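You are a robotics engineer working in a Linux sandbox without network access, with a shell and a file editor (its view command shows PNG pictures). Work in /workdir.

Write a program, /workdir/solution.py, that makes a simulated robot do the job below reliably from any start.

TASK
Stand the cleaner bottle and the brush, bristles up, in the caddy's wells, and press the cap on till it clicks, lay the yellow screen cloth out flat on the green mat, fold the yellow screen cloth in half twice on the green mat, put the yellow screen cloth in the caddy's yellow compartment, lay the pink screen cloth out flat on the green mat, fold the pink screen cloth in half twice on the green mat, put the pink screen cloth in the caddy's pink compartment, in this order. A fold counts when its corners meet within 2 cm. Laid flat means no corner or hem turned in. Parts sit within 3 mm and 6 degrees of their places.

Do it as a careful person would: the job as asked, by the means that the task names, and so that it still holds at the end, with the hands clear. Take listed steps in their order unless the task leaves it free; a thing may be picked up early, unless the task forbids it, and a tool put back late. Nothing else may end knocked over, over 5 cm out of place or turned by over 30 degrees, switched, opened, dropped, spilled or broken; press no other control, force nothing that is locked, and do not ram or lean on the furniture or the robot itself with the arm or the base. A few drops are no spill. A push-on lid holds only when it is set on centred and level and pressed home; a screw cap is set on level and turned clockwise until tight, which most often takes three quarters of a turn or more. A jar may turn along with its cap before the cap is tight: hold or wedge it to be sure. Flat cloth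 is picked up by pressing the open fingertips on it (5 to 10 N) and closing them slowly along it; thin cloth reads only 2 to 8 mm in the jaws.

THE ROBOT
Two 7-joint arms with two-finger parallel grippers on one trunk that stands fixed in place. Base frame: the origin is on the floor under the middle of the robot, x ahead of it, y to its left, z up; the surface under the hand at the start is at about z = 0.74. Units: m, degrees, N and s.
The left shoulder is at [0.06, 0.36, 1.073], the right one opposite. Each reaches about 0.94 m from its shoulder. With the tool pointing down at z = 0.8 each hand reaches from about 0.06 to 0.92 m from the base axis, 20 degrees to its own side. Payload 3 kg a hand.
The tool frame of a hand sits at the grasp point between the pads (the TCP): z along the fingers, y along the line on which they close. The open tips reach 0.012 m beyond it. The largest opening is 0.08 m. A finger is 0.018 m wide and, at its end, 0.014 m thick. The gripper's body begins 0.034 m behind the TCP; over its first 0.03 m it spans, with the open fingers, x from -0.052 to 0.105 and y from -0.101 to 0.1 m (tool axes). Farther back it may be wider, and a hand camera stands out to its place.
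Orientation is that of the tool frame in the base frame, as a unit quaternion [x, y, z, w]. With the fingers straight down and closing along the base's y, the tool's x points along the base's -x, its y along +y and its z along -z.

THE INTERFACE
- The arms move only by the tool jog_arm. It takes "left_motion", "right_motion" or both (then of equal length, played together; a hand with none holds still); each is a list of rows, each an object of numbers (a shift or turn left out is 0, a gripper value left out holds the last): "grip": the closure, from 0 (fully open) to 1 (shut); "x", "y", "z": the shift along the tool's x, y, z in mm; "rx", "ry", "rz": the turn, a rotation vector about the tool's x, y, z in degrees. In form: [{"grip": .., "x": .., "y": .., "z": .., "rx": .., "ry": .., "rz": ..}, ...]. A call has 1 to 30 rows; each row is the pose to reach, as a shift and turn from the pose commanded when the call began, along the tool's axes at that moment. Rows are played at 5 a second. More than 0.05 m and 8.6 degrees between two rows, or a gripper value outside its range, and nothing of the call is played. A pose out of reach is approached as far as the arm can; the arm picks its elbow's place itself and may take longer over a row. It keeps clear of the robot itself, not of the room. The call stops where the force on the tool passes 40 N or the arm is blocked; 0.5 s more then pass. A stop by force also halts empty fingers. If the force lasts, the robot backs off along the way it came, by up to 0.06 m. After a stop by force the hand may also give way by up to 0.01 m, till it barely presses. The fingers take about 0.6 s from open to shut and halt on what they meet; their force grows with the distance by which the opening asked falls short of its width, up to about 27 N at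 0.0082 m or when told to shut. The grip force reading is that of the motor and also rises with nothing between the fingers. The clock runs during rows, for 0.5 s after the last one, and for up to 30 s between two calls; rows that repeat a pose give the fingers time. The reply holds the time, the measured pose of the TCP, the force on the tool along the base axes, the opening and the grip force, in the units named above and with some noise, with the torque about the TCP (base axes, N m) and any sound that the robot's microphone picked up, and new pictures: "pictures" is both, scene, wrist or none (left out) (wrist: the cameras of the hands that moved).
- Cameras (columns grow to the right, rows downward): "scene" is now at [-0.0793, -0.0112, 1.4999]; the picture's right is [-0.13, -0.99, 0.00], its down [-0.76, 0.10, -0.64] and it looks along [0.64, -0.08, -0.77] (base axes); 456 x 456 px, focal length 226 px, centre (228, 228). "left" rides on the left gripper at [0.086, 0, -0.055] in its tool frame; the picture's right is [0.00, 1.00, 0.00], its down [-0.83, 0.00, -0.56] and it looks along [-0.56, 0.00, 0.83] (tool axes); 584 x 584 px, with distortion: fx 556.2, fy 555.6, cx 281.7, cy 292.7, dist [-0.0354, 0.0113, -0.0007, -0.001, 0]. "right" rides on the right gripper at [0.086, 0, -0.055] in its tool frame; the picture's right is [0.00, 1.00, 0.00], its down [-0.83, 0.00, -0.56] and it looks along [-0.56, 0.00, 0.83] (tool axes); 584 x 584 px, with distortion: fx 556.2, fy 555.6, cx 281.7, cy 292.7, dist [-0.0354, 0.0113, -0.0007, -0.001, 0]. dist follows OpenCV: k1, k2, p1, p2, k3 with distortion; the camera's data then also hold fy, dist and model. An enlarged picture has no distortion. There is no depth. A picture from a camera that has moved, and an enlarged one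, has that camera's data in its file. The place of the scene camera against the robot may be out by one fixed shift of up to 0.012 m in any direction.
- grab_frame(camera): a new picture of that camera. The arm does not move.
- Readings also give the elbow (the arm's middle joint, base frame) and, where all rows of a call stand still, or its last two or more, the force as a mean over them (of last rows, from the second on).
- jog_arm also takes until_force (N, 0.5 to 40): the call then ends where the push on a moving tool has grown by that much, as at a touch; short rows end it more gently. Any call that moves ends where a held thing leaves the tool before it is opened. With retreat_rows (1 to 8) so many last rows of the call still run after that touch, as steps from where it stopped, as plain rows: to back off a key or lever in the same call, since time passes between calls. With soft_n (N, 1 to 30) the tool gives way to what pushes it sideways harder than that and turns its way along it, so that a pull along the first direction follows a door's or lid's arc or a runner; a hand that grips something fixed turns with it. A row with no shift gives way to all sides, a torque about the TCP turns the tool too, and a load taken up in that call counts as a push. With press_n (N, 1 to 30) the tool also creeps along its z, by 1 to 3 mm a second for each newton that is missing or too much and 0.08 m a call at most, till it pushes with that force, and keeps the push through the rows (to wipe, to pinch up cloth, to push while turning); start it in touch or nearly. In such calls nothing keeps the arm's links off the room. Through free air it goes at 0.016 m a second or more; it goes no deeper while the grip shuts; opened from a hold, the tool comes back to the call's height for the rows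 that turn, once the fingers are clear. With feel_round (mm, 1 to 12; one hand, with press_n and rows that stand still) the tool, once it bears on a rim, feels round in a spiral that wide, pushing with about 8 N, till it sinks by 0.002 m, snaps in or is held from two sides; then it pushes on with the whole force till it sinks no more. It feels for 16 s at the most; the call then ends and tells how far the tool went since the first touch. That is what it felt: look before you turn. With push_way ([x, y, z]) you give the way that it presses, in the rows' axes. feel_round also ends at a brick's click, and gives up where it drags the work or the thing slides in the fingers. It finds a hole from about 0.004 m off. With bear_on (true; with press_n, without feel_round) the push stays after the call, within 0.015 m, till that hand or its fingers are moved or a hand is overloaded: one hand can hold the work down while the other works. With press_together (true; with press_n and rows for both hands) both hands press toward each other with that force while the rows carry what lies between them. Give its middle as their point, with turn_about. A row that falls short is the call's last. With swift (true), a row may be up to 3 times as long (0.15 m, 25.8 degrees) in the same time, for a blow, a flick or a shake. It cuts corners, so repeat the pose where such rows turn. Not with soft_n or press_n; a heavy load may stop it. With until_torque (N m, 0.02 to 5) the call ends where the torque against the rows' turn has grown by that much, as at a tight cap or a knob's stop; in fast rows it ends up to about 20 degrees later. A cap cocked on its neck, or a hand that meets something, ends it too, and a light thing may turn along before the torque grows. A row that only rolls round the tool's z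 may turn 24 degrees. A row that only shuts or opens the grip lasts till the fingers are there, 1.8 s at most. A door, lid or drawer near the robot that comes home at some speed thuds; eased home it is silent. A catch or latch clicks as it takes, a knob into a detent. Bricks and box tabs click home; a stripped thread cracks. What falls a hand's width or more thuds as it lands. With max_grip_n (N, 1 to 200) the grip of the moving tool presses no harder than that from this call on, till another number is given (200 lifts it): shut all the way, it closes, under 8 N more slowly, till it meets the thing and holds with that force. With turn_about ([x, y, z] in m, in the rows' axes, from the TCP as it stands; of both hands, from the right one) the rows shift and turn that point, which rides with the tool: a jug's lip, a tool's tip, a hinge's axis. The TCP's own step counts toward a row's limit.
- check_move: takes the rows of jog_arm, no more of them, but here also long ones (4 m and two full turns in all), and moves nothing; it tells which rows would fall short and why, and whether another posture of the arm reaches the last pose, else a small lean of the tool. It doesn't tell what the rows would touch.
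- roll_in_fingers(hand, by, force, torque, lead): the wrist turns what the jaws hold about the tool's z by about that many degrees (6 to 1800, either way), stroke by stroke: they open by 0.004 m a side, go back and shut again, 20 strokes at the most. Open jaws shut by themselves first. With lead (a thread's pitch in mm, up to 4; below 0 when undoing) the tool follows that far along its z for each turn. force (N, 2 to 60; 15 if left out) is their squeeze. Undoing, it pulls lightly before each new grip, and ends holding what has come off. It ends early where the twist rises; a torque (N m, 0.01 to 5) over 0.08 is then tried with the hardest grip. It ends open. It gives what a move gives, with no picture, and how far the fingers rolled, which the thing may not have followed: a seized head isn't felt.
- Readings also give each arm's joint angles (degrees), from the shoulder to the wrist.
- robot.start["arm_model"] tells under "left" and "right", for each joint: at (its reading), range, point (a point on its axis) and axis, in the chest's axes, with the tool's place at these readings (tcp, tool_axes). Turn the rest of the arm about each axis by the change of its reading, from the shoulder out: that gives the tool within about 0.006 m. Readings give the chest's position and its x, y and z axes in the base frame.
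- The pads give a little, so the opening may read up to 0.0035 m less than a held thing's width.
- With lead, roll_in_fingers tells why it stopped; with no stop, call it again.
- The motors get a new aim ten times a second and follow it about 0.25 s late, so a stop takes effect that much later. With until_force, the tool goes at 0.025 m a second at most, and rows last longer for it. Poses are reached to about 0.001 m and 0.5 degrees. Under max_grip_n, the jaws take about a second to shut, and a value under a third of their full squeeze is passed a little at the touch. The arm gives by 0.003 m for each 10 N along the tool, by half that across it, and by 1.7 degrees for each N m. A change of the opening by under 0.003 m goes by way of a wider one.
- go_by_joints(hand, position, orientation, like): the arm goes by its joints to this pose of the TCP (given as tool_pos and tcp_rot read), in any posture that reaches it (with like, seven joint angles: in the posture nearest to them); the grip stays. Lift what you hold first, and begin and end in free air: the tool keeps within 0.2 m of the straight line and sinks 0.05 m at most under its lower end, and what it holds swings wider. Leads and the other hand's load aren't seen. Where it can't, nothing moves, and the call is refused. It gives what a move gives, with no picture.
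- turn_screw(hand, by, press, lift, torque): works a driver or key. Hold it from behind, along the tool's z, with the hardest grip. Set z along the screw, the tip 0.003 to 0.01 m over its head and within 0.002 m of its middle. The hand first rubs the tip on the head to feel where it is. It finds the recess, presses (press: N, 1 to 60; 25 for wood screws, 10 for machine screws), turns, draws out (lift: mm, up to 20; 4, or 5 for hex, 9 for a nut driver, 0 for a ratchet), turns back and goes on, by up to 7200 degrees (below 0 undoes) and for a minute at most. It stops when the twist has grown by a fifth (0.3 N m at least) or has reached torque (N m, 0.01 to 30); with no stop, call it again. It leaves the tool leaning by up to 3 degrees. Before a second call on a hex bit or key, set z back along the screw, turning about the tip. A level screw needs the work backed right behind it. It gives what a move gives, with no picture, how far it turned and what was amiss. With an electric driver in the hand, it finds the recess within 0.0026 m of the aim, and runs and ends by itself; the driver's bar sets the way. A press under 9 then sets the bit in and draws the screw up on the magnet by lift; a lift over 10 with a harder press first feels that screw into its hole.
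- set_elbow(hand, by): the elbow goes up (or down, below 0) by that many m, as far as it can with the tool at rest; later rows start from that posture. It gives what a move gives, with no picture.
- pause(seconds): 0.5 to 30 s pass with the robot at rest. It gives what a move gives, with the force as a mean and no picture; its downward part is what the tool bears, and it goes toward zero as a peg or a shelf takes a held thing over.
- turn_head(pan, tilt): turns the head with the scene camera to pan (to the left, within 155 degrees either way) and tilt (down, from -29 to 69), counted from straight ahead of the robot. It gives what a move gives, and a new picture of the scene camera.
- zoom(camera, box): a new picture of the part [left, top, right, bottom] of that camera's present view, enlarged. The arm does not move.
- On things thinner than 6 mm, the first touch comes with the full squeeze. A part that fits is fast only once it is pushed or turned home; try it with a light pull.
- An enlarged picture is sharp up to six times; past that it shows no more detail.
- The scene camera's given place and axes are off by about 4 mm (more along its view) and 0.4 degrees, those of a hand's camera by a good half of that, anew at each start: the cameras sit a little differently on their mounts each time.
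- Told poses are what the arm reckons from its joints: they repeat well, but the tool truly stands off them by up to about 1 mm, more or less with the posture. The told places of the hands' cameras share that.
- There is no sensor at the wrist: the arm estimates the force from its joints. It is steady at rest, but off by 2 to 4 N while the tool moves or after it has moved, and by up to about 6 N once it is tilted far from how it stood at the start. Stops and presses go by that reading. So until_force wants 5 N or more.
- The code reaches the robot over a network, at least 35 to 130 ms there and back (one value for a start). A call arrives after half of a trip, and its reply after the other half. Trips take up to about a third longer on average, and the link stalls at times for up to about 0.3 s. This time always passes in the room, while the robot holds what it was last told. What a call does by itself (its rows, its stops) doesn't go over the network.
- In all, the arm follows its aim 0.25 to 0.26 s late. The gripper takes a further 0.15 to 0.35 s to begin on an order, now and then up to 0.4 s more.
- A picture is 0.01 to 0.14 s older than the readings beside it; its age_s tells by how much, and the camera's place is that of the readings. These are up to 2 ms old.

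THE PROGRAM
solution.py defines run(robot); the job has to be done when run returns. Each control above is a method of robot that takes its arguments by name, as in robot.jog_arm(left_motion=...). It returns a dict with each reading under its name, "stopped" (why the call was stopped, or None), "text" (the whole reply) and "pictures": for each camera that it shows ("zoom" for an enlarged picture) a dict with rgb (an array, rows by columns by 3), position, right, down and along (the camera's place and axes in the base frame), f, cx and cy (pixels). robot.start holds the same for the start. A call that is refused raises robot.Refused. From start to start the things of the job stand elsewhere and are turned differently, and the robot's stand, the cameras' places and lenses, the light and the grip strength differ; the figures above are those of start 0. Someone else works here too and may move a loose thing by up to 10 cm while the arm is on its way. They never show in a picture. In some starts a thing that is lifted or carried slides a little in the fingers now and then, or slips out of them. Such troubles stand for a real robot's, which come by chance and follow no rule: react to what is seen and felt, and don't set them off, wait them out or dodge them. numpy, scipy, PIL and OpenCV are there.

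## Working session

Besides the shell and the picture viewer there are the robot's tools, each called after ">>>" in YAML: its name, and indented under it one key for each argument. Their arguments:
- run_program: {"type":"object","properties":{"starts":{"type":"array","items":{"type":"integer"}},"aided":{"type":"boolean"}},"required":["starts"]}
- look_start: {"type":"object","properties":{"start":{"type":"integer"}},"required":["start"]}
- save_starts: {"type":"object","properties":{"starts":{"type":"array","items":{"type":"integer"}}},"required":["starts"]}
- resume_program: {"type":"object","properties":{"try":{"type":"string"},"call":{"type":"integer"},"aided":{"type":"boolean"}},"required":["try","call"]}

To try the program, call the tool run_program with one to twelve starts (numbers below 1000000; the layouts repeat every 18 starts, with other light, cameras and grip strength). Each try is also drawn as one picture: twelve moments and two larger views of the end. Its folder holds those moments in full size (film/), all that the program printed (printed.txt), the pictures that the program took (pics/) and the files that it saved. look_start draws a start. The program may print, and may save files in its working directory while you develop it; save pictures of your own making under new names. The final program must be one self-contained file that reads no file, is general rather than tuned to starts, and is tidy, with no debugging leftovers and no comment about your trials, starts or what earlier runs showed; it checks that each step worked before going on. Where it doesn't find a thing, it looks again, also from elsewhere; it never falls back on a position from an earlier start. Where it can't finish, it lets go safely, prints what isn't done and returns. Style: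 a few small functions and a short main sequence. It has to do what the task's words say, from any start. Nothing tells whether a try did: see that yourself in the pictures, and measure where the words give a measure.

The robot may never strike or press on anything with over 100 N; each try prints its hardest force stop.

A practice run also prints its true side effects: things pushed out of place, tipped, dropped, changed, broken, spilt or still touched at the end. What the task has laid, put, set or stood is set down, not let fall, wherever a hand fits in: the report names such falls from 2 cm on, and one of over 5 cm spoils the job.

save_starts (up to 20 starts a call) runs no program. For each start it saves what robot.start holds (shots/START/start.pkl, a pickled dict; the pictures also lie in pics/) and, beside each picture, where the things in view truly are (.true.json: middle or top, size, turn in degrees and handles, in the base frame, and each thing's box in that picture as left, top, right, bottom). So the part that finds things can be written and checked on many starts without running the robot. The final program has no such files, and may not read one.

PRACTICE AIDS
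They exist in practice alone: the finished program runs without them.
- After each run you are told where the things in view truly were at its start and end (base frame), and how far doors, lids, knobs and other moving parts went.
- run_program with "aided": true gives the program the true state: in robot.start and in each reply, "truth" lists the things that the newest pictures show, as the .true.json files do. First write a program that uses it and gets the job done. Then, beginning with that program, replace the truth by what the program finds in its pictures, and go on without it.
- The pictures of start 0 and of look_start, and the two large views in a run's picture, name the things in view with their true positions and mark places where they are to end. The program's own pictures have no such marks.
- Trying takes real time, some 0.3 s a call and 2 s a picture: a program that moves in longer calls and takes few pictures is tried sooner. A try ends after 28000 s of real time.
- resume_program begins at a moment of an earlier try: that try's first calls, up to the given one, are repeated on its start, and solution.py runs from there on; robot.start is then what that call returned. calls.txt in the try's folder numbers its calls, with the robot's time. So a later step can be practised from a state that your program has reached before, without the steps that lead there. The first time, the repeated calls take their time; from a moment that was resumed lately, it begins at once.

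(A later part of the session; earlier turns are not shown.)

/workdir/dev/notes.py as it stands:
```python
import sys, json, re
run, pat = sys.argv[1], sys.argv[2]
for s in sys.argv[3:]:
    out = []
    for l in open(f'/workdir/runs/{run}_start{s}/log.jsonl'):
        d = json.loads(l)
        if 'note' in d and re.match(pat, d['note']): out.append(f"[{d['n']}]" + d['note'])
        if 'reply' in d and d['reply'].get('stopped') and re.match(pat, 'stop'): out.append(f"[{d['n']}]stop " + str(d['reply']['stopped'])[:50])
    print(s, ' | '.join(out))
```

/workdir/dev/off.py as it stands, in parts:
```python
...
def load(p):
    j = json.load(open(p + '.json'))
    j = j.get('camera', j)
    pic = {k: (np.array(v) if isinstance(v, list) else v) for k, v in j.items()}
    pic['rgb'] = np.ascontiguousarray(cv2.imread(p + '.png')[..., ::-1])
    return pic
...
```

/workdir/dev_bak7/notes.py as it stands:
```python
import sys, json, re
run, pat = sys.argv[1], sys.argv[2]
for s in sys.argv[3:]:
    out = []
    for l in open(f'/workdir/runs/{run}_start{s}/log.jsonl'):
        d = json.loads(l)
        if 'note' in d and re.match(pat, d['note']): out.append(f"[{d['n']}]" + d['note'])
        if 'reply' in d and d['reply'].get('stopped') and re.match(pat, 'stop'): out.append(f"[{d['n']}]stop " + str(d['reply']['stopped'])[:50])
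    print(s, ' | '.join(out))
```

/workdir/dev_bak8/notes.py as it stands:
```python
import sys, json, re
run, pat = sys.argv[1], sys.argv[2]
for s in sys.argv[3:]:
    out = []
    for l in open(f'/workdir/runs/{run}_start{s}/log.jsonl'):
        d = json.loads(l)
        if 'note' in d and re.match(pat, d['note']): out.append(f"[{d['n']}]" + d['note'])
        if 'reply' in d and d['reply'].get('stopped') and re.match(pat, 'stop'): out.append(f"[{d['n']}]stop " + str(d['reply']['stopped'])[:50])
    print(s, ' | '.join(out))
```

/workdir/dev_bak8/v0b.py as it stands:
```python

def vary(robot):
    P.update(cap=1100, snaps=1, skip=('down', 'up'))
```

View /workdir/view/a.png

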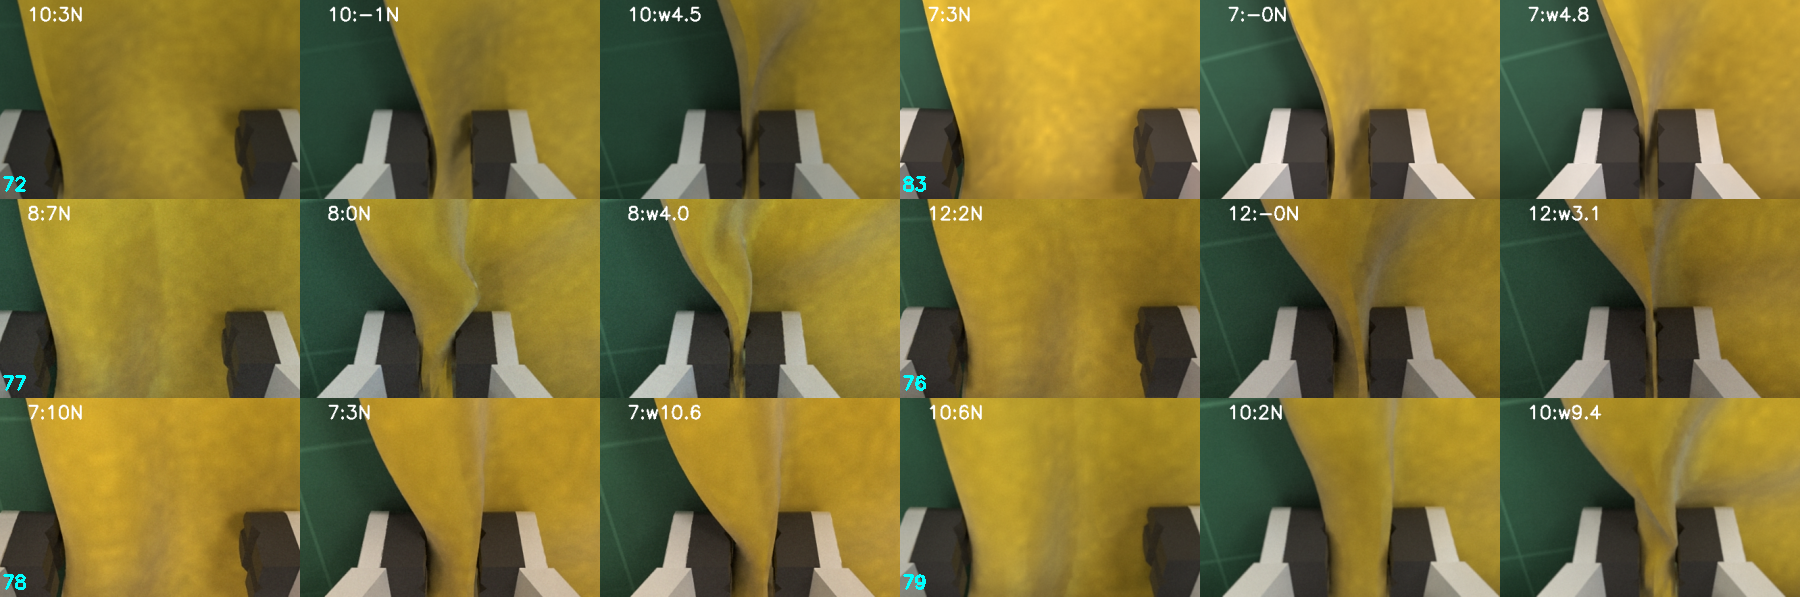

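```bash
cd /workdir; python3 - <<'E'
import pickle
s=pickle.load(open('/workdir/shots/3/start.pkl','rb'))
m=s['arm_model']['right']; print([j['range'] for j in m['joints']] if isinstance(m,dict) and 'joints' in m else m.keys())
E
python3 dev/notes.py 070 DONE 72 78 83 | cut -c1-330; sed -n '/^def middle_line/,/^def pinch_crease/p' dev/fold.py | head -5
```

```text
dict_keys(['at', 'range', 'point', 'axis', 'slides', 'tcp', 'tool_axes'])
72 [4]DONE finding the mat and the  13 | [14]DONE standing the bottle in i 32 | [24]DONE standing the brush in it 53 | [34]DONE pressing the cap on 75 | [177]DONE folding the yellow cloth 432 | [303]DONE folding the pink cloth a 738
78 [4]DONE finding the mat and the  13 | [14]DONE standing the bottle in i 31 | [26]DONE standing the brush in it 53 | [35]DONE pressing the cap on 73 | [143]DONE folding the yellow cloth 310 | [375]DONE folding the pink cloth a 850
83 [4]DONE finding the mat and the  13 | [14]DONE standing the bottle in i 31 | [34]DONE standing the brush in it 62 | [43]DONE pressing the cap on 83 | [156]DONE folding the yellow cloth 346 | [325]DONE folding the pink cloth a 739
def middle_line(corners, side):
    """Pinches at the middles of a side and of the one opposite."""
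    a, b = ((corners[k] + corners[(k + 1) % 4]) / 2 for k in (side, side + 2))
    return by_hand(*[Spot(end + way * 0.016, heading(way) + 90, np.zeros(2))
                     for end, way in ((a, unit(b - a)), (b, unit(a - b)))])
```

```bash
cd /workdir; ls dev; wc -l dev/*.py | tail -40; cat dev/mk2.sh; cat dev/v0b.py
```

```text
an1.py
an2.py
an3.py
blank.png
blunt.py
cam.py
cloth.py
cor.py
core.py
corners.py
devlib.py
e1.py
e2.py
e3.py
e4.py
e5.py
e6.py
e7.py
e8.py
e9.py
ed.py
f1.py
f2.py
f3.py
flips.py
fold.py
folds.py
fstat.py
g1.py
grid.sh
h1.py
h10.py
h11.py
h12.py
h13.py
h14.py
h15.py
h16.py
h2.py
h3.py
h4.py
h5.py
h6.py
h7.py
h8.py
h9.py
hooks.py
k0.py
k1.py
k2.py
k3.py
kinks.py
kit.py
known.py
known_gen.py
lib0.py
logger.py
main.py
mk.sh
mk2.sh
mock.py
mockall.sh
n.py
notes.py
off.py
p1.py
post.py
prim0.py
q1.py
rel.py
rep.py
seq.py
sheet.py
showlog.py
skills.py
sn.py
sn2.py
snaps.py
tenttest.py
things.py
tl.py
tucks.py
v0.py
v0b.py
v1.py
var.sh
var_gen.py
vis0.py
x1.py
    86 dev/hooks.py
    26 dev/k0.py
    20 dev/k1.py
    20 dev/k2.py
    17 dev/k3.py
    11 dev/kinks.py
   148 dev/kit.py
    18 dev/known.py
     2 dev/known_gen.py
   122 dev/lib0.py
    27 dev/logger.py
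    30 dev/main.py
    98 dev/mock.py
     4 dev/n.py
     9 dev/notes.py
    20 dev/off.py
    25 dev/p1.py
    18 dev/post.py
    68 dev/prim0.py
    13 dev/q1.py
    20 dev/rel.py
    10 dev/rep.py
    11 dev/seq.py
    14 dev/sheet.py
    15 dev/showlog.py
   517 dev/skills.py
    11 dev/sn.py
    11 dev/sn2.py
     8 dev/snaps.py
    30 dev/tenttest.py
   135 dev/things.py
    13 dev/tl.py
    21 dev/tucks.py
     3 dev/v0.py
     4 dev/v0b.py
     6 dev/v1.py
     2 dev/var_gen.py
    57 dev/vis0.py
    31 dev/x1.py
  3508 total
#!/bin/bash
cd /workdir/dev; cat core.py cam.py things.py cloth.py skills.py fold.py kit.py logger.py hooks.py "$@" > ../solution.py; python3 -m py_compile ../solution.py; date

def vary(robot):
    P.update(cap=900, snaps=1, skip=('down', 'up'), attempts=6, keep=0.006, op2=0.038,
             draw=dict(keep=[0.006, 0.022], op2=[0.032, 0.04, 0.06]))
```

```bash
cd /workdir; cat dev/fold.py
```

```text
# ---------------------------------------------------------------- folding and putting away

# Courses of the hands: the distance to go until the place where they let go of a crease, the TCP's height, the roll
DESCENT = [(0.2, 0.92, 0), (0.16, 0.87, 0), (0.04, 0.78, 0), (0, TOUCH + 0.012, 0)]
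IRONING = [(-0.008, TOUCH + 0.025, 0), (-0.022, TOUCH + 0.006, 0), (-0.024, TOUCH + 0.003, 0), (-0.024, TOUCH + 0.02, 0)]

# Taking up the packet: how far the outer and the inner fingertip are in from its crease and how high, in mm; rows to get there
STROKE = (((-6, 20, 58, 23), 0), ((-6, 0.5, 58, 3), 5), ((3, 0.5, 58, 3), 3), ((6, 6, 58, 3), 3), ((10, 10, 58, 3), 3),
          ((15, 9, 58, 3), 2), ((16, 7, 58, 9), 2), ((17, 6, 28, 7), 8))

# The right hand's course over a wall of the caddy: how far beyond the wall, the TCP's height, the roll
OVER_WALL = ((0.029, 0.94, -35), (0.019, 0.902, -35), (-0.036, 0.885, -30), (-0.096, 0.84, -20), (-0.131, 0.8, -8),
             (-0.144, 0.77, 0), (-0.156, 0.764, 0))


def middle_line(corners, side):
    """Pinches at the middles of a side and of the one opposite."""
    a, b = ((corners[k] + corners[(k + 1) % 4]) / 2 for k in (side, side + 2))
    return by_hand(*[Spot(end + way * 0.016, heading(way) + 90, np.zeros(2))
                     for end, way in ((a, unit(b - a)), (b, unit(a - b)))])


def first_creases(bench, corners):
    """The middle lines of a flat cloth that the hands can take, the handier one first."""
    lines = [middle_line(corners, side) for side in (0, 1)]
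    return sorted(filter(bench.can_hold, lines), key=lambda spots: abs(pair_angle(spots['left'].at, spots['right'].at)))


def fold_course(bench, gap, angles):
    """The pair's angle, the way of the drag and its end that leave a folded cloth within easy reach."""
    courses = []
    for angle, way in angles:
        ahead = way * towards(angle)
        depths = (0.03, -0.19 if ahead[1] > 0.1 else -0.13)
        end = bench.placed([ahead * 0.08] + [perp(ahead) * side * (gap / 2 + 0.016) + ahead * depth
                                             for side in (1, -1) for depth in depths])
        pairs = [pair(end - ahead * back, angle, gap, TOUCH) for back in (0, DESCENT[0][0])]
        if angle:
            pairs.append(pair(end - ahead * 0.045, -angle, SIZE / 2 - 0.032, TOUCH))
        courses.append((max(strain(hand, pose) for poses in pairs for hand, pose in poses.items()), angle, ahead, end))
    return min(courses, key=lambda course: course[0])[1:]


def fold(bench, name, angles, ironing):
    """Lifts the cloth by the middle line in the hands, so that it hangs double, and lays it down. Gives the new crease's side."""
    left, right = bench.pose('left')[:2], bench.pose('right')[:2]
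    gap = dist(left, right)
    angle, ahead, end = fold_course(bench, gap, angles)
    note(bench, 'held', bench.width('left'), bench.width('right'), angle, ahead.round(1).tolist())

    def poses(course, hands=SIDE):
        return {hand: along(course, end, ahead, angle, gap)[hand] for hand in hands}
    descent = DESCENT if angle else over_edge(bench, end, 0.92, 0.105) + DESCENT[-1:]
    lifted = pair((left + right) / 2, pair_angle(left, right), gap, 0.92, lean(gap))
    bench.move({hand: [lifted[hand], *start] for hand, start in poses(descent[:1]).items()}, speed=0.12, smooth=4)
    if len(holding(bench, SIDE)) < 2:
        note(bench, 'LOST', bench.width('left'), bench.width('right'))
        bench.places[name] = let_down(bench)
        return None
    if not angle: now(bench, 'hang')
    bench.move(poses(descent[1:]), speed=0.1, smooth=4)
    if not angle: now(bench, 'set')
    bench.move({hand: [()] for hand in ironing}, opening=0.03)
    bench.move(poses([(0, TOUCH + 0.035, 0)], ironing), speed=0.08)
    bench.move({hand: [()] for hand in ironing}, opening=0.001)
    bench.move(poses(IRONING, ironing), speed=0.04)
    bench.move({hand: [()] for hand in SIDE}, opening=0.02)
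    bench.move({hand: [(KEEP, KEEP, TOUCH + 0.08)] for hand in SIDE}, speed=0.12)
    bench.places[name] = end - ahead * 0.045
    return ahead


def pinch_crease(bench, spots, least):
    """Pinches up a ridge along a middle line. True if the fingers stand apart by the least for all its layers."""
    pinch(bench, spots, 0.06, P['force'], 0.005, 0.005)
    if all(least < bench.width(hand) < 0.009 for hand in spots):
        return True
    note(bench, 'MISS', *[bench.width(hand) for hand in spots])
    put_back(bench, spots, 0.06)
    return False


def ridge_ahead(bench, hand, name):
    """The height of the arch that a hem makes in front of a hand's open fingers, and how far it is off their middle."""
    pose, pic = bench.pose(hand), bench.picture(hand)
    offsets, heights = np.arange(-0.028, 0.0285, 0.001), np.arange(-0.012, 0.03, 0.0005)
    hem = pose[:2] - 0.016 * towards(pose[3]) + offsets[:, None] * towards(pose[3] + 90)
    pixels = project(pic, [(*point, TABLE + z) for z in heights for point in hem]).reshape(len(heights), -1, 2)
    cloth = colour(cv2.remap(pic['rgb'], pixels.astype(np.float32), None, cv2.INTER_LINEAR), name)
    arch = gaussian_filter1d(heights[np.argmax(cloth, axis=0)], 1.5)
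    return arch.max() - (arch[:28].min() + arch[28:].min()) / 2, offsets[np.argmax(arch)]


def take_doubled(bench, name, spots, first):
    """Takes both layers of a doubled cloth by its middle line. True if both hands have them.

    Only at the crease do the layers rise together, so the hand there pinches first. Lifting its pinch
    draws the ridge through to the open hem, where the other hand closes on it without pressing.
    """
    second = other_hand(first)
    draw(bench)
    if not (hover(bench, spots, 0.06) and pinch_crease(bench, {first: spots[first]}, 0.0033)):
        return False
    bench.move({first: [(KEEP, KEEP, TOUCH + 0.04)], second: [(KEEP, KEEP, TOUCH + 0.04)]}, speed=0.06)
    bench.move({first: [(KEEP, KEEP, TOUCH + P['keep'])]}, speed=0.06)
    bench.move({second: [(KEEP, KEEP, TOUCH + 0.008)]}, pictures='wrist')
    height, offset = ridge_ahead(bench, second, name)
    snap(bench, second, f"h{height * 1000:.1f} o{offset * 1000:.0f} k{P['keep'] * 1000:.0f}")
    note(bench, 'arch', round(height, 4), round(offset, 4))
    bench.move({second: [()]}, opening=P['op2'])
    pinch(bench, {second: spots[second]}, P['op2'], 6, 0.003, 0.005)
    snap(bench, second, f"w{bench.width(second) * 1000:.1f} op{P['op2'] * 1000:.0f}")
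    if 0.0038 < bench.width(second) < 0.009:
        return True
    note(bench, 'MISS', bench.width(first), bench.width(second))
    put_back(bench, spots, 0.07)
    return False


def fold_in_half(bench, name, corners):
    """Folds a flat cloth and lays it aslant, so that both hands get at its new middle line. Gives its corners and crease."""
    spots = first_creases(bench, corners)[0]
    show(bench, spots, 'fold1')
    if not (hover(bench, spots, 0.06) and pinch_crease(bench, spots, 0.0009)):
        return None
    crease = fold(bench, name, list(product((-45, 45), (1, -1))), SIDE)
    ring = bench.find_cloth(name, 0.45)
    if crease is not None and has_shape(ring, SIZE / 2, SIZE, 0.005):
        return corners_of(ring), crease
    return None


def fold_again(bench, name, corners, first_crease):
    """Folds a doubled cloth. Gives the corners and the crease of the packet."""
    for _ in range(5):
        spots = middle_line(corners, int(np.argmax(side_lengths(corners)[:2])))
        if not bench.can_hold(spots):
            break
        show(bench, spots, 'fold2')
        first = max(SIDE, key=lambda hand: spots[hand].at @ first_crease)
        crease = fold(bench, name, [(0, 1)], [other_hand(first)]) if take_doubled(bench, name, spots, first) else None
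        ring = bench.find_cloth(name, 0.45)
        if crease is not None and has_shape(ring, SIZE / 2, SIZE / 2, 0.012):
            return quad(ring), crease
        if not has_shape(ring, SIZE / 2, SIZE, 0.013):
            break
        corners = corners_of(ring)
    return None


def grip_crease(bench, edge, inward):
    """Strokes the packet's crease upright with one fingertip and closes the other on it. True if all four layers are held."""
    yaw = wrap(heading(inward) + 90, 90, 180)
    sense = np.sign(towards(yaw + 90) @ inward)

    def pose_and_opening(fingertips):
        outer, inner = np.reshape(fingertips, (2, 2)) / 1000
        tilt, middle = heading(inner - outer), (outer + inner) / 2 + 0.0125 * perp(unit(inner - outer))
        return np.array([*(edge + inward * middle[0]), TABLE + middle[1] + 0.0017, yaw, -12, sense * tilt]), dist(outer, inner)
    pose, opening = pose_and_opening(STROKE[0][0])
    bench.park('left')
    if not bench.go({'right': pose + (0, 0, 0.05, 0, 0, 0)}, opening=opening, max_grip_n=200):
        return False
    bench.move({'right': [pose]}, speed=0.1)
    for (first, _), (last, count) in zip(STROKE, STROKE[1:]):
        poses, openings = zip(*map(pose_and_opening, np.linspace(first, last, count + 1)[1:]))
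        bench.play({'right': wobbling(poses + poses[-1:] * 2)}, {'right': openings})
        if last[0] in (10, 17): snap(bench, 'right', f"{bench.state['right_ft_force'][2]:.0f}N")
    bench.move({'right': [()]}, opening=0, max_grip_n=P['grip'])
    snap(bench, 'right', f"w{bench.width('right') * 1000:.1f}"); now(bench, 'shut')
    note(bench, 'packet', bench.width('right'))
    if bench.width('right') > 0.0043:
        return True
    bench.move({'right': [()]}, opening=0.03)
    bench.move({'right': [(KEEP, KEEP, TOUCH + 0.08)]})
    return False


def take_packet(bench, name, corners, crease):
    """Takes the folded cloth by the middle of its last crease and lifts it till it hangs. True if it is held."""
    for _ in range(3):
        a, b = max(zip(corners, np.roll(corners, -1, axis=0)), key=lambda side: sum(side) @ crease)
        middle, inward = (a + b) / 2, perp(unit(b - a))
        show(bench, {}, 'take')
        if grip_crease(bench, middle, inward):
            bench.move({'right': [(*(middle + inward * 0.07), 0.85, KEEP, KEEP, 0), (*(middle + inward * 0.12), 0.94)]}, speed=0.1, smooth=3)
            return bool(holding(bench, ['right']))
        ring = bench.find_cloth(name, 0.45)
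        if not has_shape(ring, SIZE / 2, SIZE / 2, 0.012):
            break
        corners = quad(ring)
    return False


def lay_in(bench, name):
    """Draws the hanging packet over the far wall of its compartment and lays it down. The rim strokes its layers together."""
    wall, angle = in_caddy(bench.caddy, np.add(COMPARTMENTS[name], (0.096, 0.005))), bench.caddy[2]
    course = [(*(wall + towards(angle) * beyond), z, angle + 90, -12, roll) for beyond, z, roll in OVER_WALL]
    bench.move({'right': course[:1]}, speed=0.12, smooth=4)
    now(bench, 'over')
    note(bench, 'over', bench.width('right'), round(dist(bench.pose('right'), course[0]), 3))
    bench.move({'right': course[1:]}, speed=0.08, smooth=3)
    snap(bench, 'right', 'laid'); now(bench, 'laid')
    bench.move({'right': [()]}, opening=0.02)
    bench.move({'right': [(KEEP, KEEP, 0.9)]})


def stow(bench, name, corners, crease):
    """Puts the packet into its compartment. True if it is seen there, still folded."""
    if not take_packet(bench, name, corners, crease):
        return False
    lay_in(bench, name)
    ring = bench.cloth_in_caddy(name)
    show(bench, {}, 'stowed'); now(bench, 'stowed')
    walls = in_caddy(bench.caddy, rectangle(COMPARTMENTS[name], 0.104, 0.102))
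    if ring is not None and 0.19 < area(ring) / SIZE ** 2 < 0.36 and all(depth_in(walls, point) > 0 for point in ring):
        return True
    fetch_back(bench, name)
    return False


def put_away(bench, name):
    """Lays a cloth flat, folds it twice and stows it. After a step that went wrong it begins anew."""
    for _ in range(P['attempts']):
        half = fold_in_half(bench, name, lay_flat(bench, name))
        packet = half and fold_again(bench, name, *half)
        if packet and stow(bench, name, *packet):
            return
    raise Failed(f'the {name} cloth does not stay neatly folded')
```

```bash
cd /workdir; cat dev/core.py dev/main.py
```

```text
from collections import namedtuple
from itertools import combinations, permutations, product

import numpy as np
import cv2
from scipy.ndimage import gaussian_filter1d, map_coordinates, maximum_filter1d
from scipy.optimize import minimize
from scipy.spatial.transform import Rotation as Rot

TABLE = 0.74
TOUCH = TABLE + 0.0125      # TCP height at which the fingertips meet the mat
SIDE = {'left': 1, 'right': -1}
KEEP = float('nan')
GIVE = 0.00035      # of a pressing arm, in m per N


class Failed(Exception):
    """A step that could not be done."""


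def other_hand(hand):
    return 'left' if hand == 'right' else 'right'


def unit(v):
    return v / (np.linalg.norm(v, axis=-1, keepdims=True) + 1e-12)


def cross(a, b):
    return a[..., 0] * b[..., 1] - a[..., 1] * b[..., 0]


def perp(v):
    return np.array([-v[1], v[0]])


def heading(v):
    return np.degrees(np.arctan2(v[1], v[0]))


def towards(angle):
    return np.array([np.cos(np.radians(angle)), np.sin(np.radians(angle))])


def wrap(angle, middle=0.0, period=360.0):
    return (angle - middle + period / 2) % period - period / 2 + middle


def dist(a, b):
    return float(np.linalg.norm(np.asarray(a)[:2] - np.asarray(b)[:2]))


def attitude(yaw, pitch=0.0, roll=0.0):
    """Fingers down, the hand camera looking towards yaw; pitch leans the hand over to the camera's side."""
    return Rot.from_euler('ZYX', [yaw, -pitch, roll], degrees=True) * Rot.from_quat([0, 1, 0, 0])


class Arms:
    """Moves the hands through poses (x, y, z, yaw, pitch, roll) in the base frame."""

    def __init__(self, robot):
        self.robot, self.state, self.sounds = robot, robot.start, ''
        self.aims = {hand: self.measured(hand) for hand in SIDE}

    def measured(self, hand):
        turn = Rot.from_quat(self.state[hand + '_tcp_rot']) * Rot.from_quat([0, 1, 0, 0]).inv()
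        yaw, pitch, roll = turn.as_euler('ZYX', degrees=True)
        return np.array([*self.state[hand + '_tool_pos'], wrap(yaw, -80 * SIDE[hand]), -pitch, roll])

    def pose(self, hand):
        return self.aims[hand].copy()

    def width(self, hand):
        return self.state[hand + '_width']

    def play(self, paths, openings=None, **options):
        """One call through a pose a row. Rows count from the commanded pose, so that is kept track of."""
        for hand, path in paths.items():
            origin, back = self.aims[hand][:3], attitude(*self.aims[hand][3:]).inv()
            steps = [(*back.apply(q[:3] - origin) * 1000, *(back * attitude(*q[3:])).as_rotvec(degrees=True)) for q in path]
            rows = options[hand + '_motion'] = [dict(zip(('x', 'y', 'z', 'rx', 'ry', 'rz'), map(float, s))) for s in steps]
            for row, opening in zip(rows, (openings or {}).get(hand, ())):
                row.update({} if opening is None else {'grip': float(np.clip(1 - opening / 0.08, 0, 1))})
        self.state = self.robot.jog_arm(**{name: value for name, value in options.items() if value is not None})
        self.sounds += str(self.state.get('heard') or '')
        for hand in SIDE:
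            aim, now = np.array(paths[hand][-1] if hand in paths else self.aims[hand]), self.measured(hand)
            if 'press_n' in options or options.get('pictures') or hand not in paths:
                aim[:3] = now[:3] - (0, 0, GIVE * options.get('press_n', 0) * (hand in paths))
            astray = np.linalg.norm(aim[:3] - now[:3]) > 0.009 or abs(aim[3:] - now[3:]).max() > 2
            self.aims[hand] = now if astray or self.state['stopped'] and hand in paths else aim
        return self.state

    def move(self, goals, speed=0.23, smooth=1, opening=None, pictures=None, **options):
        """goals: hand -> waypoints, KEEP or a missing value holding the last. smooth averages rows against swinging."""
        ways, most = {}, max(map(len, goals.values()))
        for hand, points in goals.items():
            way = [self.pose(hand)]
            for point in [*points, *[()] * (most - len(points))]:
                q = np.r_[point, [KEEP] * (6 - len(point))]
                way.append(np.where(np.isnan(q), way[-1], q))
            ways[hand] = np.array(way)
        steps = [np.diff(way, axis=0) for way in ways.values()]
        seconds = np.max([np.maximum(np.linalg.norm(d[:, :3], axis=1) / speed, np.linalg.norm(d[:, 3:], axis=1) / 38)
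                          for d in steps], axis=0)
        knots = np.r_[0, np.cumsum(seconds + 1e-6)]
        times = np.linspace(0, knots[-1], int(np.ceil(knots[-1] / 0.2)) + 1)[1:]
        paths, still = {}, 2 if pictures else 0
        for hand, way in ways.items():
            path = np.array([np.interp(times, knots, column) for column in way.T]).T
            path = np.vstack([way[:1]] * (smooth - 1) + [path] + [way[-1:]] * (smooth - 1 + still))
            paths[hand] = np.array([path[i:i + smooth].mean(axis=0) for i in range(len(path) - smooth + 1)])
        count = len(times) + smooth - 1 + still
        for first in range(0, count, 30):
            reply = self.play({hand: path[first:first + 30] for hand, path in paths.items()}, dict.fromkeys(paths, [opening] * 30),
                              pictures=pictures if first + 30 >= count else None, **options)
            if reply['stopped']:
                break
        return reply

    def is_at(self, hand, pose):
        off = np.nan_to_num(self.pose(hand)[:len(pose)] - pose)
        return np.linalg.norm(off[:3]) < 0.006 and all(abs(off[3:]) < 4)

    def go(self, poses, **options):
        """Takes the hands to their poses, one after the other if they get in each other's way. True if they are there."""
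        self.move({hand: [pose] for hand, pose in poses.items()}, **options)
        for hand in [*poses, *poses]:
            if not self.is_at(hand, poses[hand]):
                self.move({hand: [poses[hand]]}, **options)
        return all(self.is_at(hand, pose) for hand, pose in poses.items())


# ---------------------------------------------------------------- the job

def put_away_cloths(bench, name, waiting=None):
    bench.other = waiting and move_aside(bench, waiting)
    put_away(bench, name)


def run(robot):
    robot = Logged(robot)
    vary(robot)
    bench = Bench(robot)
    steps = [('finding the mat and the caddy', Bench.find_bearings),
             ('standing the bottle in its well', stand_in_well, BOTTLE),
             ('standing the brush in its well', stand_in_well, BRUSH),
             ('pressing the cap on', press_cap_on),
             ('folding the yellow cloth and putting it away', put_away_cloths, 'yellow', 'pink'),
             ('folding the pink cloth and putting it away', put_away_cloths, 'pink')]
    try:
        while steps:
            _, step, *arguments = steps[0]
            step(bench, *arguments)
            note(bench, 'DONE', steps[0][0][:24], round(bench.state['time']))
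            dump(bench)
            steps.pop(0)
    except (Failed, robot.Refused) as trouble:
        print(f'Stopped: {trouble}. Not done:', '; '.join(step[0] for step in steps))
    show(bench, {}, 'end')
    bench.move({hand: [(KEEP, KEEP, max(bench.pose(hand)[2], 1.0))] for hand in SIDE}, opening=0.08)
```

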